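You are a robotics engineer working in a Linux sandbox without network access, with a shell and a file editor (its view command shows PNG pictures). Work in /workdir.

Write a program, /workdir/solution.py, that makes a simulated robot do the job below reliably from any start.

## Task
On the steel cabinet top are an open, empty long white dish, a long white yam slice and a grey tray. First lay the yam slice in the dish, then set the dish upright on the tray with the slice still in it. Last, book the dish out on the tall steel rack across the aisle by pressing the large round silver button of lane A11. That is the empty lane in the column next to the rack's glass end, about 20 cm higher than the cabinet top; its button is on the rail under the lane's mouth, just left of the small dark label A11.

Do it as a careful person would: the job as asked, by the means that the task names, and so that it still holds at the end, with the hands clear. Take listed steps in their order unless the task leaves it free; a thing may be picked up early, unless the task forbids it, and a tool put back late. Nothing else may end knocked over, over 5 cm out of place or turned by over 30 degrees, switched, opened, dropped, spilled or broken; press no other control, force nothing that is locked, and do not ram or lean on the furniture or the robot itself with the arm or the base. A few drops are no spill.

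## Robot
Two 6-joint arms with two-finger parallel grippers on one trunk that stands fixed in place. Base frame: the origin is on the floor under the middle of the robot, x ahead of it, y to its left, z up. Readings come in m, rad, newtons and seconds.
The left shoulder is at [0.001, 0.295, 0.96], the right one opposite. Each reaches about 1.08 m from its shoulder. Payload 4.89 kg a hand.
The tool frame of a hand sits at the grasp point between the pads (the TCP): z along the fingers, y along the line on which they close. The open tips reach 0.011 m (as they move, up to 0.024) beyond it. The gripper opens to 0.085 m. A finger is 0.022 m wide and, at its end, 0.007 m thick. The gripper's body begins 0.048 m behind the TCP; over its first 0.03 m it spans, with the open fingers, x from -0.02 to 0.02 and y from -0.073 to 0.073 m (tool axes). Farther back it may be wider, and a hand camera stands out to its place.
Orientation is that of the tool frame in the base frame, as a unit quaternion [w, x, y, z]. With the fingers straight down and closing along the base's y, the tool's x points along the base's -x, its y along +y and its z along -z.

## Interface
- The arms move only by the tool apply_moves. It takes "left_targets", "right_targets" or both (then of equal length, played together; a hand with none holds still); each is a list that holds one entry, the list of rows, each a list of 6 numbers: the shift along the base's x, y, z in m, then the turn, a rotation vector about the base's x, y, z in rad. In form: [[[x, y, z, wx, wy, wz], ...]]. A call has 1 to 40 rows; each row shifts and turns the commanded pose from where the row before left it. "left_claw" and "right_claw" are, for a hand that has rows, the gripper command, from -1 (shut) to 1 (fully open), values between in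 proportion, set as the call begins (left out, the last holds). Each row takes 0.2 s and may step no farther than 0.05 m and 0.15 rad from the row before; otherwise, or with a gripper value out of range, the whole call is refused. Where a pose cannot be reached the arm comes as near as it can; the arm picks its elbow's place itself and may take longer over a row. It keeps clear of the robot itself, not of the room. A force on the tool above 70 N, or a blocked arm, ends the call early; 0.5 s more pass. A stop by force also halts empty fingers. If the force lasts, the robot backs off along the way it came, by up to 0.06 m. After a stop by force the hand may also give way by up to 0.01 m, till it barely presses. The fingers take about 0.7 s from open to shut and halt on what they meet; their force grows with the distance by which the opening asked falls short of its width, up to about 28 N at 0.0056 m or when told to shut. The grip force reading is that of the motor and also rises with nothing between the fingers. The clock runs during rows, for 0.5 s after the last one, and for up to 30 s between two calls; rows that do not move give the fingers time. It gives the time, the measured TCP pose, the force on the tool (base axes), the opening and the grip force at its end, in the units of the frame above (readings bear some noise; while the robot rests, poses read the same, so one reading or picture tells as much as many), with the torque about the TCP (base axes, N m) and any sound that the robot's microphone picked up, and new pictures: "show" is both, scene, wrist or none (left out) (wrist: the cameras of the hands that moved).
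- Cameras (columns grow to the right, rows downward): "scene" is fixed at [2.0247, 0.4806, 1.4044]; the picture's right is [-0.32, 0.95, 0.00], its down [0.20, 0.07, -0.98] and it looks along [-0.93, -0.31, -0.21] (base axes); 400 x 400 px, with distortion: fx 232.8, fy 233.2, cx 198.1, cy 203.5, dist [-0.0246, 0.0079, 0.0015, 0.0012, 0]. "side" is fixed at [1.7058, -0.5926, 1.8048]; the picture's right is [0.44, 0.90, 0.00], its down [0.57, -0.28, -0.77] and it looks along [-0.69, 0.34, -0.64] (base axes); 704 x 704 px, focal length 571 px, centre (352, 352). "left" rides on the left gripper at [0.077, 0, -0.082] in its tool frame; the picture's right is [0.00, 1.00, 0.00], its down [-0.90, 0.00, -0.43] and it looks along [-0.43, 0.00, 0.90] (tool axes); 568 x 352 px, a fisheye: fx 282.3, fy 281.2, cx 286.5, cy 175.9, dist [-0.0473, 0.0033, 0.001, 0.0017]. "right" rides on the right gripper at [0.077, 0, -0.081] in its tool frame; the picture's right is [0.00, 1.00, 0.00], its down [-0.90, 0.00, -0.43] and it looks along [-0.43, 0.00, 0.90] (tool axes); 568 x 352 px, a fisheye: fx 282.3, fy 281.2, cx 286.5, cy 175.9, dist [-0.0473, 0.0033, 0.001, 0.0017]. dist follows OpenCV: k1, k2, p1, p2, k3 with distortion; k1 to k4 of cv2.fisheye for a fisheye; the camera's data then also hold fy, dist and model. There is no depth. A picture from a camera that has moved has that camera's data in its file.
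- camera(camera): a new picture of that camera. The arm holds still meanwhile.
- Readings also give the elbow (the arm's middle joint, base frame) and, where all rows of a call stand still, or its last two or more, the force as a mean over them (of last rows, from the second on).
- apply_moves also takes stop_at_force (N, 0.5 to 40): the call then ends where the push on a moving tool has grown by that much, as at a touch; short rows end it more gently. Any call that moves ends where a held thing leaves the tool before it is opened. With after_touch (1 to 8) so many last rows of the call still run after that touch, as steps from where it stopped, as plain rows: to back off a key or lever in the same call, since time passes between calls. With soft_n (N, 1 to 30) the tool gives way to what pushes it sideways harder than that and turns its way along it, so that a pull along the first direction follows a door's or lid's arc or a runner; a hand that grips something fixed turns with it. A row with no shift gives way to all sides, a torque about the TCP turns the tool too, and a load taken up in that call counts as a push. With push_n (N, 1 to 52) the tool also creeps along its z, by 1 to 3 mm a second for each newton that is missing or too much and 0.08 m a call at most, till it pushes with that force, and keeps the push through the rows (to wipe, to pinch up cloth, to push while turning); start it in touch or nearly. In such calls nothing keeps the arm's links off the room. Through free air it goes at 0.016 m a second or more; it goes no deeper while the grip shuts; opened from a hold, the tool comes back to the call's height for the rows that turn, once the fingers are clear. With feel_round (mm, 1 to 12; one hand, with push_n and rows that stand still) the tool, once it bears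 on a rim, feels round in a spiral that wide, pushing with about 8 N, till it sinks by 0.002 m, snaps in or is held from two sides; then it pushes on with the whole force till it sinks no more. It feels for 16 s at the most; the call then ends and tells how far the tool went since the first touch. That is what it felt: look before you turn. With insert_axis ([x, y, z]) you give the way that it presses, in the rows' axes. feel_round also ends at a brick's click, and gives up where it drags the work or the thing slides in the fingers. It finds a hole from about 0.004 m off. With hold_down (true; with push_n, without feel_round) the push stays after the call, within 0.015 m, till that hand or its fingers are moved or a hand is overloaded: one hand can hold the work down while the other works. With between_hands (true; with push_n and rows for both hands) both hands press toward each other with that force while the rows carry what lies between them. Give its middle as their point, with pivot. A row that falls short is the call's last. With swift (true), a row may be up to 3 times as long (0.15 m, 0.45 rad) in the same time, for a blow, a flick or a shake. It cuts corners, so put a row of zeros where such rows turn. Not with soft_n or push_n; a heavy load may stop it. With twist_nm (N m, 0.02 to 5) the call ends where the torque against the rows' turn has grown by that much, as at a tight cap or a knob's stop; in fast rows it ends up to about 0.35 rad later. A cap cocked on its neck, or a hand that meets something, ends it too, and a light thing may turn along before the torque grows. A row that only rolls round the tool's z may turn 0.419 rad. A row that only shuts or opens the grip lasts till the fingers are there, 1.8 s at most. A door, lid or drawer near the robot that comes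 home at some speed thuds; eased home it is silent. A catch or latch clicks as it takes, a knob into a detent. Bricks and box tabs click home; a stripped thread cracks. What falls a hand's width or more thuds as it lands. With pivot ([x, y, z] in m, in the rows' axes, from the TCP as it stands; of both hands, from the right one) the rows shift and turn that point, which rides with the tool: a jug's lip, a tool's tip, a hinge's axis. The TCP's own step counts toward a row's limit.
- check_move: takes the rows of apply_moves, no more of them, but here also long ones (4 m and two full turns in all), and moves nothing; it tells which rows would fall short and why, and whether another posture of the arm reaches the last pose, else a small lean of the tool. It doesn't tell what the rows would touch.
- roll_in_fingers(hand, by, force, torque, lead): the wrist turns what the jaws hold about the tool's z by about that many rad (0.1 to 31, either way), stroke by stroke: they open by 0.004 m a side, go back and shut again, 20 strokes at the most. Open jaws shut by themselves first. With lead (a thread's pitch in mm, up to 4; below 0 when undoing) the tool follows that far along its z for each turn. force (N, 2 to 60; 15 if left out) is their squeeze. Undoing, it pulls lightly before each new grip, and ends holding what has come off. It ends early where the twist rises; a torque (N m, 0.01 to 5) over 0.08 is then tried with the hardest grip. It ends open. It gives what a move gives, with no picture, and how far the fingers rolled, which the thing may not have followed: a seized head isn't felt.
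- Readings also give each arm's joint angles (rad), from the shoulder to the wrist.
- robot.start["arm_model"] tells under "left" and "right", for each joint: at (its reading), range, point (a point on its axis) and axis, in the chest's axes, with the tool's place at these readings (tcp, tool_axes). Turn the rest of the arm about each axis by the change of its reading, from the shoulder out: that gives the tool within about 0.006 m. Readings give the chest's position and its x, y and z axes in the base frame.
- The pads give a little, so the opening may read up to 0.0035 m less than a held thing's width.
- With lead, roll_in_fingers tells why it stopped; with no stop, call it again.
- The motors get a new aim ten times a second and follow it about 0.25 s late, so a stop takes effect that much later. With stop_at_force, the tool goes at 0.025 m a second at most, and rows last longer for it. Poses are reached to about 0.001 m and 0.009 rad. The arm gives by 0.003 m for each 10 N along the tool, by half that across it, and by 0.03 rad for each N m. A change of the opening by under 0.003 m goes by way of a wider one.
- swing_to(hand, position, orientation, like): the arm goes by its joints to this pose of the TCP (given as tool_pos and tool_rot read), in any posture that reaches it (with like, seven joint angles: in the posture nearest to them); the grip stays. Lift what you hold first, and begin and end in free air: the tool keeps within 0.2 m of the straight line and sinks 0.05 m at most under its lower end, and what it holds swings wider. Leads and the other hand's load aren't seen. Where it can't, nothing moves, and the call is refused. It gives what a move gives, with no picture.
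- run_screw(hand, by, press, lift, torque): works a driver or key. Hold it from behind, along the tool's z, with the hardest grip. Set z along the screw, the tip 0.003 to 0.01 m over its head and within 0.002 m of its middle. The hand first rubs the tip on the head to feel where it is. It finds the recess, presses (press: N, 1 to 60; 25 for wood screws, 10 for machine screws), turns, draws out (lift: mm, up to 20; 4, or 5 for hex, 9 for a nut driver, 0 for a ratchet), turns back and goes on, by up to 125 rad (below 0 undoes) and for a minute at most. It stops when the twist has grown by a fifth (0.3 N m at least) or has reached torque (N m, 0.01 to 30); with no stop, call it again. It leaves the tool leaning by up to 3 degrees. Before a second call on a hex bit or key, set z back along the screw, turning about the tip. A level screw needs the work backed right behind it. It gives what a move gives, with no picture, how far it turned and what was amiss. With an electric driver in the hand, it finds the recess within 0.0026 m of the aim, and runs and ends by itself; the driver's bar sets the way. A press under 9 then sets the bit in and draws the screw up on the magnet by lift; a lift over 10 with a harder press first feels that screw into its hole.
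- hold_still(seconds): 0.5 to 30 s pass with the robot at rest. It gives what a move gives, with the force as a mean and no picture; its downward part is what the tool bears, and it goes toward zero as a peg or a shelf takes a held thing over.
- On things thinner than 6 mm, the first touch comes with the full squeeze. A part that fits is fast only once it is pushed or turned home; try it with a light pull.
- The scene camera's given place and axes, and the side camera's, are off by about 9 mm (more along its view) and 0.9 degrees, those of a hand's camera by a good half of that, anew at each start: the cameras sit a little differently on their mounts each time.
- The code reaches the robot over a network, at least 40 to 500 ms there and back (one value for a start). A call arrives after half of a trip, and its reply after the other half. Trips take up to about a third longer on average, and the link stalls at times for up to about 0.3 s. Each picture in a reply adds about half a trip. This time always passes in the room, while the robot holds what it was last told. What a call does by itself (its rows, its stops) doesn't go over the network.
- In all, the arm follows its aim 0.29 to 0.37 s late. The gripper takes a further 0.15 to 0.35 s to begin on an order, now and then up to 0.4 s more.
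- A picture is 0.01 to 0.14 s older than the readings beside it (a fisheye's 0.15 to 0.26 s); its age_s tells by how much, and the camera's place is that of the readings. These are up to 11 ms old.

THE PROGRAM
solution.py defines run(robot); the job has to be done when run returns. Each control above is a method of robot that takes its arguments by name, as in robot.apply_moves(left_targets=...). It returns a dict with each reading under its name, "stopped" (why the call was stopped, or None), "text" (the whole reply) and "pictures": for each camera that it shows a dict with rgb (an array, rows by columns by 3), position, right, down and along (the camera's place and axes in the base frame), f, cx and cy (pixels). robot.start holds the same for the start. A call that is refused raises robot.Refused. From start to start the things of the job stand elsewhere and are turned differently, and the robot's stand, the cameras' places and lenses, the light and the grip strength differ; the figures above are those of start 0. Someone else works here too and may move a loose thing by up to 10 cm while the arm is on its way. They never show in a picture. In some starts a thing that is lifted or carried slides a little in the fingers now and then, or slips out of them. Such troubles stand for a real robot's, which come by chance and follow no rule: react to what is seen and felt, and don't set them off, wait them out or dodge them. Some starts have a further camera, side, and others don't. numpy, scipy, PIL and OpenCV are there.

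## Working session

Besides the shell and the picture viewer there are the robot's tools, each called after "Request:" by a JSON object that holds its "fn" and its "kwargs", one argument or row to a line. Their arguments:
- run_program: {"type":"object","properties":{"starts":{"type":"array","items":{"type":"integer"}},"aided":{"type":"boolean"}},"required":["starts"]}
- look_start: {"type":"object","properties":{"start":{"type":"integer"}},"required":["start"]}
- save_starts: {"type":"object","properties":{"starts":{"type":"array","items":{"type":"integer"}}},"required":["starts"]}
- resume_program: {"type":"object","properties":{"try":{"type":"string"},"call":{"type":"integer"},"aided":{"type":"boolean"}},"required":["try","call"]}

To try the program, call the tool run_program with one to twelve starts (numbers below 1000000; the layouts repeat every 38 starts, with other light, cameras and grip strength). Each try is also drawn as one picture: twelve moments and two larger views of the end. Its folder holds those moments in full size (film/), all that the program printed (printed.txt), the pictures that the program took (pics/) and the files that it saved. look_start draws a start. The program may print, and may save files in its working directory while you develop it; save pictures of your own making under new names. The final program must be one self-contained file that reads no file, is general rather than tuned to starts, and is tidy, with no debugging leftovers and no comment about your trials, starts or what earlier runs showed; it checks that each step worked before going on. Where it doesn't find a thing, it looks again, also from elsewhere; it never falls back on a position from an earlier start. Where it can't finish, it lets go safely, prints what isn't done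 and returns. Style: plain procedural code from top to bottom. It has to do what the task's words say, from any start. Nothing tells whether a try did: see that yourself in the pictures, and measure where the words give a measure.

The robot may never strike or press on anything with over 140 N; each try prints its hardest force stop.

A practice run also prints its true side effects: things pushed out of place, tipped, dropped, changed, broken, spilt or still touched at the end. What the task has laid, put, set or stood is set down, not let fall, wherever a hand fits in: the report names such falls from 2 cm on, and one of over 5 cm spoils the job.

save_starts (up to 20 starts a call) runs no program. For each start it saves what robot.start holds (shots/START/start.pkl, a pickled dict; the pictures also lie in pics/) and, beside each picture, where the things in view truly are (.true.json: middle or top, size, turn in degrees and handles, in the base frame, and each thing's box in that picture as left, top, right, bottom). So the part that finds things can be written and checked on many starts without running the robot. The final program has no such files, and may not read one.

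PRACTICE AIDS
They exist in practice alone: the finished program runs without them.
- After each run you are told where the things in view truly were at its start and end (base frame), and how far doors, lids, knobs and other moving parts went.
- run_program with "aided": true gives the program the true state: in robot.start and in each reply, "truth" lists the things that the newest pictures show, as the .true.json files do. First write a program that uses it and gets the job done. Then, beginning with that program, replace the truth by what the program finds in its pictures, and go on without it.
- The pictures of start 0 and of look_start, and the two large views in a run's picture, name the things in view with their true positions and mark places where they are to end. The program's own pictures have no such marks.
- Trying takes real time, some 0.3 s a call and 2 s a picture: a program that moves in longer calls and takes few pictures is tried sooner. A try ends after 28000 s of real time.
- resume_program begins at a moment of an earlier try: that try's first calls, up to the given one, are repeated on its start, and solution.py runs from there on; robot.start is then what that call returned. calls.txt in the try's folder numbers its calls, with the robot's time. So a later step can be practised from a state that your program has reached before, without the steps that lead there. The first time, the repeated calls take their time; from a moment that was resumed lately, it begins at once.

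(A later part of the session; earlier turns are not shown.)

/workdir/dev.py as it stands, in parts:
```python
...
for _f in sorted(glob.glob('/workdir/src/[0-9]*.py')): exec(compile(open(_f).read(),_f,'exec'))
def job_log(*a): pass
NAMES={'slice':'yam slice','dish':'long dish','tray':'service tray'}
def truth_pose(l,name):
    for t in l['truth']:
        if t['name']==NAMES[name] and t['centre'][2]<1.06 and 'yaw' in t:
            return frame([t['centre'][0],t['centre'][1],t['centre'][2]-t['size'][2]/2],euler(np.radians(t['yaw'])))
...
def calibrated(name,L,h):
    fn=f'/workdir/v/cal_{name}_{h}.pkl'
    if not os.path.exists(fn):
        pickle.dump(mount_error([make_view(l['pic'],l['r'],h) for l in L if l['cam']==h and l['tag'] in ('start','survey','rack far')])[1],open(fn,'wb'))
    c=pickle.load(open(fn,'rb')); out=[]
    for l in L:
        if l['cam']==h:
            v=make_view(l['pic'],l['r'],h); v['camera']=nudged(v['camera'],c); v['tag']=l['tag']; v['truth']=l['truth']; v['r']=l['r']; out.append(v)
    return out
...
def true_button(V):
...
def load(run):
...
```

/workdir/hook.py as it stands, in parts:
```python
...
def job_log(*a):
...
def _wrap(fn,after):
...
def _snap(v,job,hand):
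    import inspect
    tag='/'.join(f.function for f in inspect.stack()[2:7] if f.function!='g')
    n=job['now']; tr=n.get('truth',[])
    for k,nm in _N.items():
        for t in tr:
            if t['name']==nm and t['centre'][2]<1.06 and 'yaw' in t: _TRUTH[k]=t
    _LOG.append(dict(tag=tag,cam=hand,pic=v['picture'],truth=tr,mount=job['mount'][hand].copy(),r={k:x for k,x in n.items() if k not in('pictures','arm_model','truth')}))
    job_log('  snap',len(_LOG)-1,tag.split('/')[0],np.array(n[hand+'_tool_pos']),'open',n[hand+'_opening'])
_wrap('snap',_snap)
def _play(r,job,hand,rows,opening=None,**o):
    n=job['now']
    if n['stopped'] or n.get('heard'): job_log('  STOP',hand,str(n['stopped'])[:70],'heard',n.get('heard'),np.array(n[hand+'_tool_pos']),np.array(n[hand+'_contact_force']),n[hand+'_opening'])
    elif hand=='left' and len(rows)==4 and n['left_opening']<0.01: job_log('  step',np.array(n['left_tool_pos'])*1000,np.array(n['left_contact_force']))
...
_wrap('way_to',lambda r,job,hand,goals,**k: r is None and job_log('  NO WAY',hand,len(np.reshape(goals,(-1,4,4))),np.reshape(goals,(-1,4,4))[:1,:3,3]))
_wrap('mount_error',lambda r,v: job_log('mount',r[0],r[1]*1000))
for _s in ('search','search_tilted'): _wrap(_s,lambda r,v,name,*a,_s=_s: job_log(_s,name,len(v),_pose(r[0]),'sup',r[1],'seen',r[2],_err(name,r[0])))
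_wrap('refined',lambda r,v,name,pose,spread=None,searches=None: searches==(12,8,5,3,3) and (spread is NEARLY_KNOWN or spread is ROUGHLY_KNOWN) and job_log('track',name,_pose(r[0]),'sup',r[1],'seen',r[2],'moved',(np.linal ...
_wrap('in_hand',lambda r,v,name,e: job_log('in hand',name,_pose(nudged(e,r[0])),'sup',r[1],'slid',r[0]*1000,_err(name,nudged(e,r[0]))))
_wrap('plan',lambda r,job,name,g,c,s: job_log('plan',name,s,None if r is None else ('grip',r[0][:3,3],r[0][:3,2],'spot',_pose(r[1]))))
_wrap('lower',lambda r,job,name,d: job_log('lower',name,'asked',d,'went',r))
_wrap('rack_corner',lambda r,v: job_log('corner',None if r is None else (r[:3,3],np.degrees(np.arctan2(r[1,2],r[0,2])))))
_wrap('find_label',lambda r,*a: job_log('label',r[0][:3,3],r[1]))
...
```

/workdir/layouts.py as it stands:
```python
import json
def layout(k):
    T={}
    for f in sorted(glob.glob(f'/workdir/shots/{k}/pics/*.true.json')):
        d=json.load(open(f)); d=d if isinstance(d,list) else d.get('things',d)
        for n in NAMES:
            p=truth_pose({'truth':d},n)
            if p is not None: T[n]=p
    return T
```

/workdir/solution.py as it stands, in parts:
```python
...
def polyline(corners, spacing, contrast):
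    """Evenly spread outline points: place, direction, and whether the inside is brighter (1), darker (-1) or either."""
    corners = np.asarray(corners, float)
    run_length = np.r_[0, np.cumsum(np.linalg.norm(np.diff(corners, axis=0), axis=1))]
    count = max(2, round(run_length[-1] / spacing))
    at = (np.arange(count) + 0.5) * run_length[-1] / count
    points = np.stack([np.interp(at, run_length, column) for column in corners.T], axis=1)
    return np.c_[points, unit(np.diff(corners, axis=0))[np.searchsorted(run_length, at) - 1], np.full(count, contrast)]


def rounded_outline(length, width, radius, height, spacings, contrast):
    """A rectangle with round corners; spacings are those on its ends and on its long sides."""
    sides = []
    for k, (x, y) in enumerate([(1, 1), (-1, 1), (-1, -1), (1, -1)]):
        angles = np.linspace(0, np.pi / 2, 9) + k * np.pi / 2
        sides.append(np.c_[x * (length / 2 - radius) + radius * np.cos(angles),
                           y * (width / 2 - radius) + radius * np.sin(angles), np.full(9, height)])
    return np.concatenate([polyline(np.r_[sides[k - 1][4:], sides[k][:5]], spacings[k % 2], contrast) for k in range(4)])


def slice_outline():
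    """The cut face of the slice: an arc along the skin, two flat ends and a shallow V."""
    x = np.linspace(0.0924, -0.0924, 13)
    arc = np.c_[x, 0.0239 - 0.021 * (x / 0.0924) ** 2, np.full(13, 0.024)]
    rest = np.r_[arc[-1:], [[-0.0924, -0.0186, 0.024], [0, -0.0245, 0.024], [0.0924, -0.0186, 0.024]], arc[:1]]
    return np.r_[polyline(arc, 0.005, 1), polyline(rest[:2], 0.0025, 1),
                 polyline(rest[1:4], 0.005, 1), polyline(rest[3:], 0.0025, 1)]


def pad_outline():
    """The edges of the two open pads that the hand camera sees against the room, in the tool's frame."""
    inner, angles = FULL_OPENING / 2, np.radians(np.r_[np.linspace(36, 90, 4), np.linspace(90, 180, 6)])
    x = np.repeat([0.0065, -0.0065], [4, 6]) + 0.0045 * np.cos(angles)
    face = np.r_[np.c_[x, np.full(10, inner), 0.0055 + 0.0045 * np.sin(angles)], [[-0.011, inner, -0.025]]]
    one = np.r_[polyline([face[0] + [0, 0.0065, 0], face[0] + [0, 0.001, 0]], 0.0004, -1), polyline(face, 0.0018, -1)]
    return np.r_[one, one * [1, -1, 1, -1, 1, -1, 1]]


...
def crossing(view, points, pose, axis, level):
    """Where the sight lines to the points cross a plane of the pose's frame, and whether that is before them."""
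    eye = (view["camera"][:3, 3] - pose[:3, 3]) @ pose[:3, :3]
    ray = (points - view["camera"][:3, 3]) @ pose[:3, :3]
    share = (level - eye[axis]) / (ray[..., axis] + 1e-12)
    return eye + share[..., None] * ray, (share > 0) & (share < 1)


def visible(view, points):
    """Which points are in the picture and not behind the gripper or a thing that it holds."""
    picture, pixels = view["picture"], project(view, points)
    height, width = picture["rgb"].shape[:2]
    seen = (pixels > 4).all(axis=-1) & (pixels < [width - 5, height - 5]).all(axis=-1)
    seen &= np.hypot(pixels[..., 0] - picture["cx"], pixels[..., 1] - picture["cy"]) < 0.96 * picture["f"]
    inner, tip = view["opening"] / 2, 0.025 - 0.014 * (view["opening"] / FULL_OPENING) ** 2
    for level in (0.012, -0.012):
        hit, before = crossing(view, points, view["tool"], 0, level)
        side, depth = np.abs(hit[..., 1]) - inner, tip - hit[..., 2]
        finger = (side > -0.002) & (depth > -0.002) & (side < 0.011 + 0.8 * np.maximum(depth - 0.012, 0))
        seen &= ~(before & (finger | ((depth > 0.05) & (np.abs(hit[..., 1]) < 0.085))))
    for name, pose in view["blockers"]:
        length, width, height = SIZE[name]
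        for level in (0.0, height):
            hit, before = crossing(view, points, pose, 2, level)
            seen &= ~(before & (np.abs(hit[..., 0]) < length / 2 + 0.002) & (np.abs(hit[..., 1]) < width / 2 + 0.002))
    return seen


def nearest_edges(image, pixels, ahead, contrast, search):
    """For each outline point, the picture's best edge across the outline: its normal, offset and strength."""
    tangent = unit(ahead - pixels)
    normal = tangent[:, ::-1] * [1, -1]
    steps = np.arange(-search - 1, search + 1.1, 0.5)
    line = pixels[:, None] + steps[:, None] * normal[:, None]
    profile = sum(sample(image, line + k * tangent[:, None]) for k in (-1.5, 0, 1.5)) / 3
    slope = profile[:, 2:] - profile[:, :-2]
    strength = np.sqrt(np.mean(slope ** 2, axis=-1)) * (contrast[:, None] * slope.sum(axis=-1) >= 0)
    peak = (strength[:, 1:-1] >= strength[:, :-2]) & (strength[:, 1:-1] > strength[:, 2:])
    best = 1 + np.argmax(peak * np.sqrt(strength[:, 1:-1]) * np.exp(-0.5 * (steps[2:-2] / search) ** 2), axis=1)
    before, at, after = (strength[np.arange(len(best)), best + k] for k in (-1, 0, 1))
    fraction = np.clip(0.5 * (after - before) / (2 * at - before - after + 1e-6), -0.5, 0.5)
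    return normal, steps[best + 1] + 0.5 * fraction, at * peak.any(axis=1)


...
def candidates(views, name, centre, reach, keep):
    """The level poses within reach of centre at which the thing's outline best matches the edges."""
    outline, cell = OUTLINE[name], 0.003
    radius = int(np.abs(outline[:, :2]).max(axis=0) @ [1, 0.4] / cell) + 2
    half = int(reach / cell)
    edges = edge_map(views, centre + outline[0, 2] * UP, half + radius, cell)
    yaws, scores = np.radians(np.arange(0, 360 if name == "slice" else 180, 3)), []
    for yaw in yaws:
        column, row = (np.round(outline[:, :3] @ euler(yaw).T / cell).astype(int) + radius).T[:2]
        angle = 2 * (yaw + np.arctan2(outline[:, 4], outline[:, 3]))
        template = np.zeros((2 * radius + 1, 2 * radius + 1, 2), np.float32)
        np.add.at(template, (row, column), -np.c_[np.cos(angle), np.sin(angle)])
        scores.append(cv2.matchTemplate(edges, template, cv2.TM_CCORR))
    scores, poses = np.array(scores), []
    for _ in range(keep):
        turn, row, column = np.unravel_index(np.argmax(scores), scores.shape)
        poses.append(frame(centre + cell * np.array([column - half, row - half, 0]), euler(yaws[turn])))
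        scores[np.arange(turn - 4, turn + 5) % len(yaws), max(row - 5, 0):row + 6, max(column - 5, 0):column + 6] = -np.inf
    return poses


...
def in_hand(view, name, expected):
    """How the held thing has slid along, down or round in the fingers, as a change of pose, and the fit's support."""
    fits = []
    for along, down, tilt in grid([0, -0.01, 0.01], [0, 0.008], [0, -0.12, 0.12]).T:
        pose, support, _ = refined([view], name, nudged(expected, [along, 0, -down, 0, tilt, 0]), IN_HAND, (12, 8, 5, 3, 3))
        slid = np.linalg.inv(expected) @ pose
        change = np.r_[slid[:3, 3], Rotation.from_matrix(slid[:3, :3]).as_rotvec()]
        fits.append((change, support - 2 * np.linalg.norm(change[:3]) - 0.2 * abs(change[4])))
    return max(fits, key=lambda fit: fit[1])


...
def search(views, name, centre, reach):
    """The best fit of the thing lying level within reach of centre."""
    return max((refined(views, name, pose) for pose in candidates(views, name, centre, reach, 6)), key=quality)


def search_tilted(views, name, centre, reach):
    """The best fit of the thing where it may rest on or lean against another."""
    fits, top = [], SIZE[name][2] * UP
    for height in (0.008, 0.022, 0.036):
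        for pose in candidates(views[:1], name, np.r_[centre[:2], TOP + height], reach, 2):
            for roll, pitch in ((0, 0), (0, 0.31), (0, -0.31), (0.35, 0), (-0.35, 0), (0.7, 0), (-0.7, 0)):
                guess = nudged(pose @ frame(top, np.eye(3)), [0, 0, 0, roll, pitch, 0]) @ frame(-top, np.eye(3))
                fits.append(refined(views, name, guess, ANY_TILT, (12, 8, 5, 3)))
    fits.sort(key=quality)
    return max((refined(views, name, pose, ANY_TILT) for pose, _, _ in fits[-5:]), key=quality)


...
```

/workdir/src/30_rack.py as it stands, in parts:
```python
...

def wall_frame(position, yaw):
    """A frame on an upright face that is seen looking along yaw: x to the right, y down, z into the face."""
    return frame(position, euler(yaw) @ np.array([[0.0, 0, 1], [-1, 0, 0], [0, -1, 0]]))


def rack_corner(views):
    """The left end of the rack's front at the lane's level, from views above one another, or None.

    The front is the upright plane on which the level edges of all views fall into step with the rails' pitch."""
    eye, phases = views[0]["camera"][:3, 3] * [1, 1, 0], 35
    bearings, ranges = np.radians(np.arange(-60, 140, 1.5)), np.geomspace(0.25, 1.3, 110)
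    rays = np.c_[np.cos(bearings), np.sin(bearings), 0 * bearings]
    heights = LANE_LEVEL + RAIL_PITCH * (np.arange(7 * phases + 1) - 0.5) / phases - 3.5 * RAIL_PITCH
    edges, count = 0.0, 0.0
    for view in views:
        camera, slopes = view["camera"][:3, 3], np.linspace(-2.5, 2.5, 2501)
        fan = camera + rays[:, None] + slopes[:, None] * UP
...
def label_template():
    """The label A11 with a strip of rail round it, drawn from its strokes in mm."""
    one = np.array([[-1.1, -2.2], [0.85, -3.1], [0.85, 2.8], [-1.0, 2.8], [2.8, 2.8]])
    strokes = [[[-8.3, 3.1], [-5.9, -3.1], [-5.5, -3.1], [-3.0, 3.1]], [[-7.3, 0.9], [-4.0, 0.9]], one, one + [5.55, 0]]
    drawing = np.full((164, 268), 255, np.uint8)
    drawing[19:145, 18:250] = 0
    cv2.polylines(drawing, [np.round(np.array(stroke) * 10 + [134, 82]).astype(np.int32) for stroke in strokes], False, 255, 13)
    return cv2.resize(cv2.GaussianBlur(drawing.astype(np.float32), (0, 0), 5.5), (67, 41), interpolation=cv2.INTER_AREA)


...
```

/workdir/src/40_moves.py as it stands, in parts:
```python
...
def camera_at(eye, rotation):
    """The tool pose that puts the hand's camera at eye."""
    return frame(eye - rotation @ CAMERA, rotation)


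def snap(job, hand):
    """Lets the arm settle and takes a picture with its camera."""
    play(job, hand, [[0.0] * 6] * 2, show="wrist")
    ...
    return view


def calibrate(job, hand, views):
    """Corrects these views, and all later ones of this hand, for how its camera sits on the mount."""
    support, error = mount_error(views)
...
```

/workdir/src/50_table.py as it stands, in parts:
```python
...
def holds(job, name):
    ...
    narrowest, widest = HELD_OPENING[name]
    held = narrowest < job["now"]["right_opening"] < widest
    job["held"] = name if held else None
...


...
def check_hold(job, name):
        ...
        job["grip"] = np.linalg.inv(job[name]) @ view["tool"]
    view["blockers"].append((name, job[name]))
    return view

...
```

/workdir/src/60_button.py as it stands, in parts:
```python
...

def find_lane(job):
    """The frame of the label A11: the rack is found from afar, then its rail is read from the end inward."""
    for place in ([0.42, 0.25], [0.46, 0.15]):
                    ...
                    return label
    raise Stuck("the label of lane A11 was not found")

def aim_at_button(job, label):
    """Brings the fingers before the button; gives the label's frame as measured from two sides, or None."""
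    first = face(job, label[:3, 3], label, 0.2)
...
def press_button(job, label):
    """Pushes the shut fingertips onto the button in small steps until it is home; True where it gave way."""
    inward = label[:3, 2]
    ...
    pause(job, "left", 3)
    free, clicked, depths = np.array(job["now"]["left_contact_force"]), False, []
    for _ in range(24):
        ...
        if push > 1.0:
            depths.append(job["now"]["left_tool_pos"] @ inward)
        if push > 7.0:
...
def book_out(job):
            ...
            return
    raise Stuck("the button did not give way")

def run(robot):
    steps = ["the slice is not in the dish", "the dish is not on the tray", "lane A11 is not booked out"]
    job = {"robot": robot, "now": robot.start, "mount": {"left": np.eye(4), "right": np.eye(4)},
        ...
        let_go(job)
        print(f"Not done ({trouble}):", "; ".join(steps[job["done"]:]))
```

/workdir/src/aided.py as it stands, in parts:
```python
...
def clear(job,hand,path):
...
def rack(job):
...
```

Request:
{"fn": "run_program", "kwargs": {
  "starts": [78,81,83,89,94,105],
  "aided": true
}}

```text
start 78: the program ran to its end; ended at 189 s after 106 calls; force stops 0; side effects: none; picture: runs/011_start78/film.png
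truly, at the start (base frame, m): yam slice middle [0.838, -0.629, 0.952], turned -106.0 degrees; long dish middle [0.705, -0.322, 0.958], turned -91.0 degrees; service tray middle [1.021, -0.319, 0.95], turned -14.0 degrees; lane a eleven button middle [0.555, 0.834, 1.149], slid to -0.0 (shut 0.0, open 0.004)
truly, at the end (base frame, m): yam slice middle [1.062, -0.325, 0.96], turned -33.0 degrees; long dish middle [1.061, -0.326, 0.962], turned -33.0 degrees; service tray middle [1.021, -0.319, 0.95], turned -14.0 degrees; lane a eleven button middle [0.555, 0.834, 1.149], slid to -0.0 (shut 0.0, open 0.004)
truly, parts that move: lane a eleven button slides from 0 (shut) to 4 (open) mm: -0 at the start, -0 to -0 on the way, -0 at the end
Done: the slice is in the dish, the dish is on the tray and lane A11 is booked out.
surve pick_:s MOVE still:d! find_:s deliv:s pick_:d MOVE deliv:d | t=189 cpu=27 pics=26

start 81: the program ran to its end; ended at 190 s after 114 calls; force stops 0; side effects: none; picture: runs/011_start81/film.png
truly, at the start (base frame, m): yam slice middle [0.652, -0.676, 0.952], turned -68.0 degrees; long dish middle [0.718, -0.31, 0.958], turned -58.0 degrees; service tray middle [1.072, -0.383, 0.95], turned -83.0 degrees
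truly, at the end (base frame, m): yam slice middle [1.041, -0.39, 0.96], turned -83.0 degrees; long dish middle [1.04, -0.388, 0.962], turned -83.0 degrees; service tray middle [1.072, -0.383, 0.95], turned -83.0 degrees
truly, parts that move: top tool drawer unit drawer slides from 0 (shut) to 480 (open) mm: 0 at the start, 0 to 0 on the way, 0 at the end
Done: the slice is in the dish, the dish is on the tray and lane A11 is booked out.
surve pick_:s MOVE find_:s deliv:s pick_:d MOVE still:t! find_:d deliv:d | t=190 cpu=28 pics=28

start 83: the program ran to its end; ended at 210 s after 117 calls; force stops 0; side effects: none; picture: runs/011_start83/film.png
truly, at the start (base frame, m): yam slice middle [0.75, -0.84, 0.952], turned -108.0 degrees; long dish middle [0.641, -0.506, 0.958], turned 136.0 degrees; service tray middle [1.016, -0.484, 0.95], turned -73.0 degrees; lane a eleven button middle [0.505, 0.834, 1.149], slid to -0.0 (shut 0.0, open 0.004)
truly, at the end (base frame, m): yam slice middle [1.016, -0.482, 0.96], turned -76.0 degrees; long dish middle [1.016, -0.482, 0.962], turned 106.0 degrees; service tray middle [1.016, -0.484, 0.95], turned -73.0 degrees; lane a eleven button middle [0.505, 0.834, 1.149], slid to -0.0 (shut 0.0, open 0.004)
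truly, parts that move: lane a eleven button slides from 0 (shut) to 4 (open) mm: -0 at the start, -0 to -0 on the way, -0 at the end; top tool drawer unit drawer slides from 0 (shut) to 480 (open) mm: 0 at the start, 0 to 0 on the way, 0 at the end; second tool drawer unit drawer slides from 0 (shut) to 480 (open) mm: 0 at the start, 0 to 0 on the way, 0 at the end
Done: the slice is in the dish, the dish is on the tray and lane A11 is booked out.
surve pick_:s MOVE find_:s deliv:s pick_:d MOVE still:t! find_:d deliv:d | t=210 cpu=28 pics=29

start 89: the program ran to its end; ended at 238 s after 130 calls; force stops 0; side effects: none; picture: runs/011_start89/film.png
truly, at the start (base frame, m): yam slice middle [0.83, -0.735, 0.952], turned -24.0 degrees; long dish middle [0.723, -0.324, 0.958], turned 139.0 degrees; service tray middle [1.038, -0.355, 0.95], turned -90.0 degrees; lane a eleven button middle [0.605, 0.784, 1.149], slid to -0.0 (shut 0.0, open 0.004)
truly, at the end (base frame, m): yam slice middle [1.044, -0.356, 0.96], turned -91.0 degrees; long dish middle [1.041, -0.355, 0.962], turned 90.0 degrees; service tray middle [1.038, -0.355, 0.95], turned -90.0 degrees; lane a eleven button middle [0.605, 0.784, 1.149], slid to -0.0 (shut 0.0, open 0.004)
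truly, parts that move: lane a eleven button slides from 0 (shut) to 4 (open) mm: -0 at the start, -0 to -0 on the way, -0 at the end; top tool drawer unit drawer slides from 0 (shut) to 480 (open) mm: 0 at the start, 0 to 0 on the way, 0 at the end
Done: the slice is in the dish, the dish is on the tray and lane A11 is booked out.
surve pick_:s MOVE still:d! find_:s deliv:s pick_:d MOVE deliv:d pick_:d deliv:d | t=238 cpu=31 pics=32

start 94: the program ran to its end; ended at 192 s after 124 calls; force stops 0; side effects: none; picture: runs/011_start94/film.png
truly, at the start (base frame, m): yam slice middle [0.657, -0.861, 0.952], turned 66.0 degrees; long dish middle [0.67, -0.358, 0.958], turned -94.0 degrees; service tray middle [0.981, -0.455, 0.95], turned 161.0 degrees
truly, at the end (base frame, m): yam slice middle [0.977, -0.452, 0.96], turned 162.0 degrees; long dish middle [0.974, -0.454, 0.962], turned -18.0 degrees; service tray middle [0.981, -0.455, 0.95], turned 161.0 degrees
truly, parts that move: top tool drawer unit drawer slides from 0 (shut) to 480 (open) mm: 0 at the start, 0 to 0 on the way, 0 at the end; second tool drawer unit drawer slides from 0 (shut) to 480 (open) mm: 0 at the start, 0 to 0 on the way, 0 at the end
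Done: the slice is in the dish, the dish is on the tray and lane A11 is booked out.
surve pick_:s MOVE still:d! find_:s deliv:s pick_:d MOVE deliv:d pick_:d deliv:d | t=192 cpu=25 pics=30

start 105: the program ran to its end; ended at 254 s after 128 calls; force stops 0; side effects: none; picture: runs/011_start105/film.png
truly, at the start (base frame, m): yam slice middle [0.866, -0.76, 0.952], turned -30.0 degrees; long dish middle [0.686, -0.247, 0.958], turned -144.0 degrees; service tray middle [1.048, -0.288, 0.95], turned 175.0 degrees; lane a eleven button middle [0.555, 0.834, 1.149], slid to -0.0 (shut 0.0, open 0.004)
truly, at the end (base frame, m): yam slice middle [1.021, -0.284, 0.96], turned -5.0 degrees; long dish middle [1.035, -0.287, 0.962], turned 175.0 degrees; service tray middle [1.048, -0.288, 0.95], turned 175.0 degrees; lane a eleven button middle [0.555, 0.834, 1.149], slid to -0.0 (shut 0.0, open 0.004)
truly, parts that move: lane a eleven button slides from 0 (shut) to 4 (open) mm: -0 at the start, -0 to -0 on the way, -0 at the end; top tool drawer unit drawer slides from 0 (shut) to 480 (open) mm: 0 at the start, 0 to 0 on the way, 0 at the end; second tool drawer unit drawer slides from 0 (shut) to 480 (open) mm: 0 at the start, 0 to 0 on the way, 0 at the end
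Done: the slice is in the dish, the dish is on the tray and lane A11 is booked out.
surve pick_:s MOVE find_:s deliv:s pick_:d MOVE let_g deliv:d pick_:d deliv:d | t=254 cpu=28 pics=30
```

```bash
cd /workdir && for r in 89 94 105; do grep -A16 "FAULT move tray" runs/011_start$r/debug.txt | grep -v "snap\|==\|plan" | sed 's/stopped in row \([0-9]*\) (right hand): the/r\1/; s/  */ /g' | cut -c1-160; echo; done; grep -h "lower dish" runs/00[789]*/debug.txt runs/010*/debug.txt | awk '{printf "%.0f ",($5-0.01-$7)*1000}'; echo; grep -h "lower slice" runs/00[789]*/debug.txt runs/01*/debug.txt | awk '{printf "%.0f ",($5-0.01-$7)*1000}'
```

```text
154 FAULT move tray [-0.079 0. 0. 0. 0. 0. ]
155 in hand dish (0.730 -0.330 0.980 y139 t1) sup 0.982 slid [-9.049 0.828 0.569 17.436 -1.08 -0.571] err[-10 1 1 y0.5] tilt 0
162 in hand dish (1.038 -0.433 0.978 y90 t1) sup 0.998 slid [-0.027 0.943 0.019 17.729 0.656 -0.636] err[-0 1 1 y-0.4] tilt 0
162 track tray (1.038 -0.434 0.940 y89 t0) sup 0.8 seen 0.181 moved [ 0.003 0.102 -0.071] err[79 -0 -0 y-1.0] tilt 0
168 STOP right r12 force on the tool changed by as mu heard None [ 0.988 -0.437 0.991] [ 1. 0. -1.4] 0.005
168 lower dish asked 0.046 went 0.027
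178 search dish 1 (1.049 -0.450 0.944 y95 t0) sup 0.655 seen 1.0 err[-13 -12 -8 y6.0] tilt 4
183 search dish 2 (1.048 -0.437 0.944 y95 t0) sup 0.661 seen 1.0 err[-1 -11 -8 y6.2] tilt 4
187 search dish 3 (1.048 -0.436 0.944 y95 t0) sup 0.625 seen 1.0 err[-0 -11 -8 y6.0] tilt 4

131 FAULT move tray [ 0.053 0. 0. 0. 0. -0. ]
132 in hand dish (0.669 -0.369 0.980 y86 t1) sup 0.979 slid [-10.114 0.458 0.219 12.208 -3.225 7.073] err[12 0 -0 y0.3] tilt 0
138 in hand dish (0.930 -0.440 0.981 y161 t0) sup 0.998 slid [-0.224 0.775 -0.001 15.191 -4.332 6.025] err[2 -0 0 y0.1] tilt 0
138 track tray (0.929 -0.438 0.940 y162 t0) sup 1.0 seen 0.116 moved [ 0. -0.787 -0. ] err[55 1 -0 y0.5] tilt 0
143 STOP right r15 force on the tool changed by as mu heard None [ 0.91 -0.484 0.982] [ 0.4 -0.7 -1.3] 0.005
143 lower dish asked 0.046 went 0.035
150 search dish 1 (0.930 -0.441 0.943 y161 t0) sup 0.966 seen 0.869 err[-1 -1 -1 y0.2] tilt 0
150 search slice 1 (0.933 -0.439 0.947 y161 t0) sup 1.0 seen 1.0 err[1 2 -1 y-0.1] tilt 0

170 FAULT move tray [-0.092 0. 0. 0. 0. -0. ]
172 in hand dish (0.696 -0.237 0.979 y35 t0) sup 0.979 slid [10.04 -0.342 -0.075 -5.758 3.58 -4.036] err[-10 -1 0 y0.0] tilt 0
178 STOP right r17 force on the tool changed by as mu heard None [ 0.711 -0.286 0.98 ] [-0.1 0. -3.7] 0.005
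178 lower dish asked 0.05 went 0.039
188 search dish 1 (0.688 -0.242 0.940 y35 t0) sup 0.907 seen 0.833 err[-0 0 -0 y-0.1] tilt 0
188 search slice 1 (0.676 -0.249 0.944 y35 t0) sup 0.989 seen 1.0 err[-0 1 -0 y0.0] tilt 0
195 search tray 1 (1.048 -0.289 0.940 y175 t0) sup 0.957 seen 0.667 err[-0 1 -0 y0.2] tilt 0

1 7 -2 4 7 0 3 1 0 -2 -1 4 1 6 1 4 
2 -1 1 1 1 0 0 0 2 -1 0 0 3 -1 1 12 9 1 13 0 29 -2 1 0 
```

```bash
cd /workdir && cp -r src src_old && cat > src/10_base.py <<'E'
"""Lays the yam slice in the dish, sets the dish on the tray and presses the button of lane A11.

The right arm works on the cabinet top, the left one at the rack; each sees with its own hand camera.
Poses are 4 x 4 matrices in the base frame. A thing's frame is in the middle of its underside, x along its length.
The dict "job" carries the robot, its newest readings and what is known of the things.
"""
import itertools

import cv2
import numpy as np
from scipy.ndimage import maximum_filter
from scipy.spatial.transform import Rotation

UP = np.array([0.0, 0.0, 1.0])
STAND_STILL = [0.0] * 6

# The robot. SHOULDER is where an arm's first two axes meet; CAMERA is in the tool's frame.
SHOULDER = {"left": np.array([0.06, 0.42, 0.96]), "right": np.array([0.06, -0.42, 0.96])}
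UPPER_ARM, FOREARM, WRIST_OFFSET, WRIST_LINK, HAND_LENGTH = 0.425, 0.392, 0.134, 0.1, 0.242
FULL_OPENING, SHUT_TIPS = 0.085, 0.024
CAMERA = np.array([0.077, 0.0, -0.082])

# The cabinet top and the things on it.
TOP = 0.94
SIZE = {"slice": (0.186, 0.051, 0.024), "dish": (0.295, 0.098, 0.036), "tray": (0.38, 0.27, 0.02)}
FLOOR_THICKNESS, WALL_LEAN = 0.004, 0.315
DESTINATION = {"slice": "dish", "dish": "tray"}
MAY_LIE_ON = {"slice": ("tray", "dish"), "dish": ("tray",), "tray": ()}
GRIPPED_WIDTH = {"slice": (0.036, 0.056), "dish": (0.0025, 0.009)}
CARRY_HEIGHT = {"slice": 0.047, "dish": 0.04}

# The rack. LABEL_TO_BUTTON leads from a label's middle to its button's face: right, down, inward.
LANE_LEVEL, RAIL_PITCH, RAIL_HEIGHT = TOP + 0.2, 0.105, 0.02
LABEL_TO_BUTTON = np.array([-0.0475, 0.001, -0.0175])


class Stuck(Exception):
    """The job cannot go on."""


# ---------------------------------------------------------------- geometry

def euler(yaw, pitch=0.0, roll=0.0):
    angles = np.stack(np.broadcast_arrays(yaw, pitch, roll), axis=-1)
    return Rotation.from_euler("ZYX", angles).as_matrix()


def pointing(yaw, pitch=0.0, roll=0.0):
    """The tool's rotation with the fingers down, then raised by pitch toward the direction yaw."""
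    return euler(yaw, -np.asarray(pitch), roll) @ np.diag([-1.0, 1.0, -1.0])


def frame(position, rotation=np.eye(3)):
    position = np.asarray(position, float)
    pose = np.zeros(np.broadcast_shapes(position.shape[:-1], rotation.shape[:-2]) + (4, 4))
    pose[..., :3, :3], pose[..., :3, 3], pose[..., 3, 3] = rotation, position, 1.0
    return pose


def shifted(pose, shift):
    """The pose shifted along the base's axes."""
    return frame(pose[..., :3, 3] + shift, pose[..., :3, :3])


def nudged(pose, change):
    """The pose shifted along and turned about its own axes."""
    return pose @ frame(change[:3], Rotation.from_rotvec(change[3:]).as_matrix())


def backed(pose, distance):
    """The tool pose drawn back along its fingers."""
    return shifted(pose, -distance * pose[..., :3, 2])


def carried(pose, points):
    """Points of the pose's frame in the base frame."""
    return np.asarray(points) @ pose[:3, :3].T + pose[:3, 3]


def heading(pose):
    return np.arctan2(pose[1, 0], pose[0, 0])


def tilt_of(pose):
    return np.arccos(np.clip(pose[2, 2], -1, 1))


def wrapped(angle):
    return (angle + np.pi) % (2 * np.pi) - np.pi


def unit(vectors):
    return vectors / (np.linalg.norm(vectors, axis=-1, keepdims=True) + 1e-12)


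def grid(*values):
    """All combinations of the values, one row for each argument."""
    return np.array(list(itertools.product(*values)), float).T


# ---------------------------------------------------------------- moving an arm

def arm_angles(hand, poses):
    """How far the arm is stretched at these tool poses, and the angles of its last two joints from mid-range."""
    side = 1.0 if hand == "right" else -1.0
    along = poses[..., :3, 2]
    wrist = poses[..., :3, 3] - HAND_LENGTH * along - SHOULDER[hand]
    radius = np.maximum(np.hypot(wrist[..., 0], wrist[..., 1]), WRIST_OFFSET)
    bearing = np.arctan2(wrist[..., 1], wrist[..., 0]) - side * np.arcsin(WRIST_OFFSET / radius)
    ahead = np.stack([np.cos(bearing), np.sin(bearing), 0 * bearing], axis=-1)
    across = np.cross(UP, ahead)
    link = unit(np.cross(along, across))
    end = wrist - WRIST_LINK * link
    span = np.hypot(np.sum(end * ahead, axis=-1), end[..., 2])
    swing = -side * np.arcsin(np.clip(np.sum(along * across, axis=-1), -1, 1))
    spin = side * np.arctan2(np.sum(link * poses[..., :3, 1], axis=-1), -np.sum(link * poses[..., :3, 0], axis=-1))
    return span, swing, spin


def in_reach(hand, poses, spare=0.0):
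    span, swing, spin = arm_angles(hand, poses)
    return ((span < UPPER_ARM + FOREARM - 0.002 - spare) & (span > 0.22)
            & (np.abs(swing) < 1.2) & (np.abs(spin) < 3.02 - 5 * spare))


def tool_pose(job, hand):
    w, x, y, z = job["now"][hand + "_tool_rot"]
    return frame(job["now"][hand + "_tool_pos"], Rotation.from_quat([x, y, z, w]).as_matrix())


def path_between(hand, start, goal, step=0.04, turn=0.12, pivot=np.zeros(3)):
    """Tool poses that take the pivot straight to the goal, turning whichever way the wrist allows; or None."""
    _, _, z, w = Rotation.from_matrix(goal[:3, :3] @ start[:3, :3].T).as_quat()
    short = wrapped(2 * np.arctan2(z, w))
    first, last = carried(start, pivot), carried(goal, pivot)
    for yaw in (short, short - np.copysign(2 * np.pi, short)):
        lean = Rotation.from_matrix(euler(-yaw) @ goal[:3, :3] @ start[:3, :3].T).as_rotvec()
        angle = abs(yaw) + np.linalg.norm(lean)
        length = np.linalg.norm(last - first) + angle * np.linalg.norm(pivot)
        count = int(np.ceil(max(length / step, angle / turn, 1)))
        share = np.arange(count + 1) / count
        if count > 2:
            share = np.r_[0, 0.3 / count, share[1:-1], 1 - 0.3 / count, 1]
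        rotations = euler(share * yaw) @ Rotation.from_rotvec(np.outer(share, lean)).as_matrix() @ start[:3, :3]
        path = frame(first + np.outer(share, last - first) - rotations @ pivot, rotations)
        spin = arm_angles(hand, path)[2]
        if in_reach(hand, path[2:]).all() and np.abs(np.diff(spin)).max() < 1.5:
            return path
    return None


def rows_of(path):
    turns = Rotation.from_matrix(path[1:, :3, :3] @ path[:-1, :3, :3].transpose(0, 2, 1)).as_rotvec()
    return np.c_[np.diff(path[:, :3, 3], axis=0), turns].tolist()


def way_to(job, hand, goals, **pace):
    """A path to the first of the goals that the arm can follow without meeting the robot, or None."""
    goals = np.reshape(goals, (-1, 4, 4))
    for goal in goals[in_reach(hand, goals)][:30]:
        path = path_between(hand, tool_pose(job, hand), goal, **pace)
        if path is None:
            continue
        probes = np.unique(np.linspace(0, len(path) - 1, min(len(path), 41)).round().astype(int))
        if "fall short" not in job["robot"].check_move(**{hand + "_targets": [rows_of(path[probes])]})["text"]:
            return path
    return None


def play(job, hand, rows, opening=None, touch=None, **options):
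    """Plays the rows, stopping at a push of touch newtons; True where they all ran."""
    if opening is not None:
        options[hand + "_claw"] = 2 * min(opening / FULL_OPENING, 1.0) - 1
    if touch is not None:
        options["stop_at_force"] = touch
    for first in range(0, len(rows), 40):
        job["now"] = job["robot"].apply_moves(**{hand + "_targets": [rows[first:first + 40]]}, **options)
        if job["now"]["stopped"]:
            return False
    return True


def go(job, hand, goals, opening=None, touch=None, **pace):
    """Goes to the first of the goals that has a free way; True where it arrives."""
    path = way_to(job, hand, goals, **pace)
    return path is not None and play(job, hand, rows_of(path), opening, touch)


def slide(job, hand, shift, step, touch=None):
    """A short straight move."""
    count = int(np.linalg.norm(shift) / step) + 1
    return play(job, hand, [[*(shift / count), 0.0, 0.0, 0.0]] * count, touch=touch)


def pause(job, hand, rows=2, opening=None):
    return play(job, hand, [STAND_STILL] * rows, opening)
E
cat > src/20_vision.py <<'E'


# ---------------------------------------------------------------- outlines of the things

def polyline(corners, spacing, contrast):
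    """Evenly spread outline points: place, direction, and whether the inside is brighter (1), darker (-1) or either."""
    corners = np.asarray(corners, float)
    sides = np.diff(corners, axis=0)
    run_length = np.r_[0, np.cumsum(np.linalg.norm(sides, axis=1))]
    count = max(2, round(run_length[-1] / spacing))
    at = (np.arange(count) + 0.5) * run_length[-1] / count
    points = np.stack([np.interp(at, run_length, column) for column in corners.T], axis=1)
    return np.c_[points, unit(sides)[np.searchsorted(run_length, at) - 1], np.full(count, contrast)]


def rounded_outline(length, width, radius, height, spacings, contrast):
    """A rectangle with round corners; spacings are those on its ends and on its long sides."""
    arcs = []
    for k, (x, y) in enumerate([(1, 1), (-1, 1), (-1, -1), (1, -1)]):
        angles = np.linspace(0, np.pi / 2, 9) + k * np.pi / 2
        arcs.append(np.c_[x * (length / 2 - radius) + radius * np.cos(angles),
                          y * (width / 2 - radius) + radius * np.sin(angles), np.full(9, height)])
    return np.concatenate([polyline(np.r_[arcs[k - 1][4:], arcs[k][:5]], spacings[k % 2], contrast) for k in range(4)])


def slice_outline():
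    """The cut face of the slice: an arc along the skin, two flat ends and a shallow V."""
    half, height = 0.0924, SIZE["slice"][2]
    x = np.linspace(half, -half, 13)
    arc = np.c_[x, 0.0239 - 0.021 * (x / half) ** 2, np.full(13, height)]
    vee = [[-half, -0.0186, height], [0, -0.0245, height], [half, -0.0186, height]]
    return np.r_[polyline(arc, 0.005, 1), polyline([arc[-1], vee[0]], 0.0025, 1),
                 polyline(vee, 0.005, 1), polyline([vee[-1], arc[0]], 0.0025, 1)]


def pad_outline():
    """The edges of the two open pads that the hand camera sees against the room, in the tool's frame."""
    inner, angles = FULL_OPENING / 2, np.radians(np.r_[np.linspace(36, 90, 4), np.linspace(90, 180, 6)])
    x = np.repeat([0.0065, -0.0065], [4, 6]) + 0.0045 * np.cos(angles)
    side = np.r_[np.c_[x, np.full(10, inner), 0.0055 + 0.0045 * np.sin(angles)], [[-0.011, inner, -0.025]]]
    tip = [side[0] + [0, 0.0065, 0], side[0] + [0, 0.001, 0]]
    pad = np.r_[polyline(tip, 0.0004, -1), polyline(side, 0.0018, -1)]
    return np.r_[pad, pad * [1, -1, 1, -1, 1, -1, 1]]


OUTLINE = {
    "slice": slice_outline(),
    "dish": np.r_[rounded_outline(0.295, 0.0985, 0.027, 0.036, (0.005, 0.011), 0),
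                  rounded_outline(0.286, 0.09, 0.025, 0.036, (0.005, 0.011), -1)],
    "tray": rounded_outline(0.378, 0.269, 0.023, 0.019, (0.008, 0.01), 0),
}
FOOT = {"slice": OUTLINE["slice"][:, :3] * [1, 1, 0], "dish": OUTLINE["dish"][:, :3] * [0.87, 0.65, 0]}


# ---------------------------------------------------------------- the hand cameras

def camera_at(eye, rotation):
    """The tool pose that puts the hand's camera at eye."""
    return frame(eye - rotation @ CAMERA, rotation)


def snap(job, hand):
    """Lets the arm settle and takes a picture with its camera."""
    play(job, hand, [STAND_STILL] * 2, show="wrist")
    picture = job["now"]["pictures"][hand]
    camera = frame(picture["position"], np.array([picture["right"], picture["down"], picture["along"]]).T)
    return {"picture": picture, "image": cv2.GaussianBlur(picture["rgb"].astype(np.float32), (0, 0), 0.7),
            "camera": camera @ job["mount"][hand], "tool": tool_pose(job, hand),
            "opening": job["now"][hand + "_opening"], "blockers": []}


def project(view, points, camera=None):
    """The pixels at which the points show in the fisheye picture."""
    picture, camera = view["picture"], view["camera"] if camera is None else camera
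    ray = (points - camera[:3, 3]) @ camera[:3, :3]
    radius = np.hypot(ray[..., 0], ray[..., 1]) + 1e-12
    angle = np.arctan2(radius, ray[..., 2])
    bent = angle * np.polyval(np.r_[picture["dist"][::-1], 1], np.minimum(angle, 1.3) ** 2)
    return ray[..., :2] * (bent / radius)[..., None] * [picture["f"], picture["fy"]] + [picture["cx"], picture["cy"]]


def sample(image, pixels):
    return cv2.remap(image, pixels.astype(np.float32), None, cv2.INTER_LINEAR, borderMode=cv2.BORDER_REPLICATE)


def crossing(view, points, pose, axis, level):
    """Where the sight lines to the points cross a plane of the pose's frame, and whether that is before them."""
    eye = (view["camera"][:3, 3] - pose[:3, 3]) @ pose[:3, :3]
    ray = (points - view["camera"][:3, 3]) @ pose[:3, :3]
    share = (level - eye[axis]) / (ray[..., axis] + 1e-12)
    return eye + share[..., None] * ray, (share > 0) & (share < 1)


def visible(view, points):
    """Which points are in the picture and not behind the gripper or a thing that it holds."""
    picture, pixels = view["picture"], project(view, points)
    rows, columns = picture["rgb"].shape[:2]
    seen = (pixels > 4).all(axis=-1) & (pixels < [columns - 5, rows - 5]).all(axis=-1)
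    seen &= np.hypot(pixels[..., 0] - picture["cx"], pixels[..., 1] - picture["cy"]) < 0.96 * picture["f"]
    inner, tip = view["opening"] / 2, 0.025 - 0.014 * (view["opening"] / FULL_OPENING) ** 2
    for level in (0.012, -0.012):
        hit, before = crossing(view, points, view["tool"], 0, level)
        side, depth = np.abs(hit[..., 1]) - inner, tip - hit[..., 2]
        finger = (side > -0.002) & (depth > -0.002) & (side < 0.011 + 0.8 * np.maximum(depth - 0.012, 0))
        body = (depth > 0.05) & (np.abs(hit[..., 1]) < 0.085)
        seen &= ~(before & (finger | body))
    for name, pose in view["blockers"]:
        for level in (0.0, SIZE[name][2]):
            hit, before = crossing(view, points, pose, 2, level)
            seen &= ~(before & np.all(2 * np.abs(hit[..., :2]) - 0.004 < SIZE[name][:2], axis=-1))
    return seen


# ---------------------------------------------------------------- fitting outlines to pictures

# How far a fit may be expected to shift and turn its guess, along and about the guess's own axes.
MOUNT_PLAY = np.array([0.0035, 0.0035, 0.0065, 0.005, 0.005, 0.005])
LYING_FLAT = np.array([0.01, 0.01, 0.0002, 0.001, 0.001, 0.1])
ANY_TILT = np.array([0.01, 0.01, 0.01, 0.1, 0.1, 0.1])
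NEARLY_KNOWN = np.array([0.002, 0.006, 0.0002, 0.001, 0.001, 0.03])
ROUGHLY_KNOWN = np.array([0.003, 0.006, 0.003, 0.05, 0.03, 0.03])
IN_HAND = np.array([0.008, 0.0015, 0.008, 0.02, 0.08, 0.02])


def nearest_edges(image, pixels, ahead, contrast, reach):
    """For each outline point, the picture's best edge across the outline: its normal, offset and strength."""
    tangent = unit(ahead - pixels)
    normal = tangent[:, ::-1] * [1, -1]
    steps = np.arange(-reach - 1, reach + 1.1, 0.5)
    line = pixels[:, None] + steps[:, None] * normal[:, None]
    profile = sum(sample(image, line + k * tangent[:, None]) for k in (-1.5, 0, 1.5)) / 3
    slope = profile[:, 2:] - profile[:, :-2]
    strength = np.sqrt(np.mean(slope ** 2, axis=-1)) * (contrast[:, None] * slope.sum(axis=-1) >= 0)
    peak = (strength[:, 1:-1] >= strength[:, :-2]) & (strength[:, 1:-1] > strength[:, 2:])
    best = 1 + np.argmax(peak * np.sqrt(strength[:, 1:-1]) * np.exp(-0.5 * (steps[2:-2] / reach) ** 2), axis=1)
    before, at, after = (strength[np.arange(len(best)), best + k] for k in (-1, 0, 1))
    fraction = np.clip(0.5 * (after - before) / (2 * at - before - after + 1e-6), -0.5, 0.5)
    return normal, steps[best + 1] + 0.5 * fraction, at * peak.any(axis=1)


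def fit_outline(views, outline, pixels_of, mask_of, spread, reaches, bloom=0.3, guess=np.zeros(6)):
    """Fits the change of pose that lays the outline on the edges in all views, looking ever fewer pixels far.

    Bright faces look larger than they are; bloom is the growth to be expected, in pixels.
    Gives the change and, by view and point, whether the point lies on an edge and whether it could be seen."""
    points, ahead, contrast = outline[:, :3], outline[:, :3] + 0.0005 * outline[:, 3:6], outline[:, 6]
    change = guess
    for reach in reaches:
        pixels = np.array([pixels_of(view, points, change) for view in views])
        mask = np.array([mask_of(view, points, change) for view in views])
        edges = [nearest_edges(view["image"], at, pixels_of(view, ahead, change), contrast, reach)
                 for view, at in zip(views, pixels)]
        normal, offset, strength = map(np.array, zip(*edges))
        moved = np.array([[pixels_of(view, points, change + 0.01 * step) for view in views]
                          for step in np.diag(spread)])
        slopes = np.sum((moved - pixels) * normal, axis=-1).reshape(6, -1).T / 0.01
        slopes = np.c_[slopes, bloom * np.tile(contrast, len(views))]
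        trust, scale = (mask * np.clip(strength / 6, 0, 1)).ravel() ** 2, max(0.7, reach / 4)
        gaps = np.zeros(offset.size)
        for _ in range(8):
            weighted = slopes.T * trust / (scale ** 2 + gaps ** 2)
            step = np.linalg.solve(weighted @ slopes + np.eye(7), weighted @ offset.ravel() - np.r_[change / spread, 0])
            gaps = offset.ravel() - slopes @ step
        change = change + step[:6] * spread
    on_edge = (np.abs(gaps.reshape(offset.shape)) < 1.2) & (strength > 2.0)
    return change, on_edge & mask, mask


def mount_error(views):
    """How the hand camera really sits, from where the open pads show in its pictures, and the fit's support."""
    mount = np.mean([np.linalg.inv(view["tool"]) @ view["camera"] for view in views], axis=0)
    blend = dict(views[0], image=np.mean([view["image"] for view in views], axis=0))
    outline, steps, fits = pad_outline(), [0, -1.5, 1.5, -3, 3], []
    for guess in grid(steps, steps, steps, [0], [0], [0]).T * MOUNT_PLAY:
        error, on_edge, _ = fit_outline(
            [blend], outline, lambda view, points, change: project(view, points, nudged(mount, change)),
            lambda view, points, change: np.ones(len(points), bool), MOUNT_PLAY, (12, 8, 4, 2, 2, 2), 0.0, guess)
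        fits.append((error, on_edge.mean()))
    return max(fits, key=lambda fit: fit[1])


def calibrate(job, hand, views):
    """Corrects these views, and all later ones of this hand, for how its camera sits on the mount."""
    error, support = mount_error(views)
    if support > 0.7:
        job["mount"][hand] = nudged(job["mount"][hand], error)
        for view in views:
            view["camera"] = nudged(view["camera"], error)
    return support > 0.7


def refined(views, name, pose, spread=LYING_FLAT, reaches=(8, 5, 3, 3)):
    """The pose fitted to the views, the share of its seen outline on edges (support), and the share that is seen.

    A steeply tilted face need not be the brightest, so then edges of either contrast count."""
    outline = OUTLINE[name] * [1, 1, 1, 1, 1, 1, tilt_of(pose) < 0.3]
    fitted, on_edge, mask = fit_outline(
        views, outline, lambda view, points, change: project(view, carried(nudged(pose, change), points)),
        lambda view, points, change: visible(view, carried(nudged(pose, change), points)), spread, reaches)
    seen = mask.any(axis=0)
    support = np.sum(on_edge.sum(axis=0) / np.maximum(mask.sum(axis=0), 1)) / max(seen.sum(), 1)
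    return nudged(pose, fitted), support, seen.mean()


def quality(fit):
    _, support, seen = fit
    return support * np.sqrt(seen)


def edge_map(views, centre, half, cell):
    """The edges that the views show on the level plane through centre, as vectors of twice their angle."""
    steps = (np.arange(-2 * half, 2 * half + 2) - 0.5) * cell / 2
    points = centre + np.stack(np.broadcast_arrays(steps[None], steps[:, None], 0.0), axis=-1)
    size, total, count = (2 * half + 1,) * 2, 0.0, 0.0
    for view in views:
        flat = cv2.GaussianBlur(sample(view["image"], project(view, points)), (0, 0), 0.8)
        slope = cv2.Sobel(flat, -1, 1, 0, scale=1 / 8) + 1j * cv2.Sobel(flat, -1, 0, 1, scale=1 / 8)
        doubled = np.mean(slope ** 2, axis=-1)
        doubled /= np.abs(doubled) + 3.0 ** 2
        edges = cv2.resize(np.dstack([doubled.real, doubled.imag]), size, interpolation=cv2.INTER_AREA)
        seen = visible(view, points[::2, ::2])
        total += seen[..., None] * edges
        count += seen
    return cv2.GaussianBlur((total / np.maximum(count, 1)[..., None]).astype(np.float32), (0, 0), 0.7)


def candidates(views, name, centre, reach, keep):
    """The level poses within reach of centre at which the thing's outline best matches the edges."""
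    outline, cell = OUTLINE[name], 0.003
    radius, half = int(np.abs(outline[:, :2]).max(axis=0) @ [1, 0.4] / cell) + 2, int(reach / cell)
    edges = edge_map(views, centre + outline[0, 2] * UP, half + radius, cell)
    yaws, scores = np.radians(np.arange(0, 360 if name == "slice" else 180, 3)), []
    for yaw in yaws:
        column, row = (np.round(outline[:, :3] @ euler(yaw).T / cell).astype(int) + radius).T[:2]
        angle = 2 * (yaw + np.arctan2(outline[:, 4], outline[:, 3]))
        template = np.zeros((2 * radius + 1, 2 * radius + 1, 2), np.float32)
        np.add.at(template, (row, column), -np.c_[np.cos(angle), np.sin(angle)])
        scores.append(cv2.matchTemplate(edges, template, cv2.TM_CCORR))
    scores, poses = np.array(scores), []
    for _ in range(keep):
        turn, row, column = np.unravel_index(np.argmax(scores), scores.shape)
        poses.append(frame(centre + cell * np.array([column - half, row - half, 0]), euler(yaws[turn])))
        near_turns = np.arange(turn - 4, turn + 5) % len(yaws)
        scores[near_turns, max(row - 5, 0):row + 6, max(column - 5, 0):column + 6] = -np.inf
    return poses


def search(views, name, centre, reach):
    """The best fit of the thing lying level within reach of centre."""
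    return max((refined(views, name, pose) for pose in candidates(views, name, centre, reach, 6)), key=quality)


def search_tilted(views, name, centre, reach):
    """The best fit of the thing where it may rest on or lean against another."""
    fits, top = [], SIZE[name][2] * UP
    for height in (0.008, 0.022, 0.036):
        for pose in candidates(views[:1], name, np.r_[centre[:2], TOP + height], reach, 2):
            for roll, pitch in ((0, 0), (0, 0.31), (0, -0.31), (0.35, 0), (-0.35, 0), (0.7, 0), (-0.7, 0)):
                guess = pose @ frame(top, euler(0, pitch, roll)) @ frame(-top)
                fits.append(refined(views, name, guess, ANY_TILT, (12, 8, 5, 3)))
    return max((refined(views, name, fit[0], ANY_TILT) for fit in sorted(fits, key=quality)[-5:]), key=quality)


def slide_in_hand(view, name, expected):
    """How the held thing has slid along, down or round in the fingers, as a change of pose, and the fit's support."""
    fits = []
    for along, down, tilt in grid([0, -0.01, 0.01], [0, 0.008], [0, -0.12, 0.12]).T:
        guess = nudged(expected, [along, 0, -down, 0, tilt, 0])
        pose, support, _ = refined([view], name, guess, IN_HAND, (12, 8, 5, 3, 3))
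        slid = np.linalg.inv(expected) @ pose
        change = np.r_[slid[:3, 3], Rotation.from_matrix(slid[:3, :3]).as_rotvec()]
        fits.append((change, support - 2 * np.linalg.norm(change[:3]) - 0.2 * abs(change[4])))
    return max(fits, key=lambda fit: fit[1])
E
rm src/30_rack.py src/40_moves.py src/50_table.py src/60_button.py
cat > src/30_table.py <<'E'


# ---------------------------------------------------------------- finding the things on the cabinet top

def outside(job, name, points):
    """How far the points lie outside the thing's rim, seen from above; below zero within it."""
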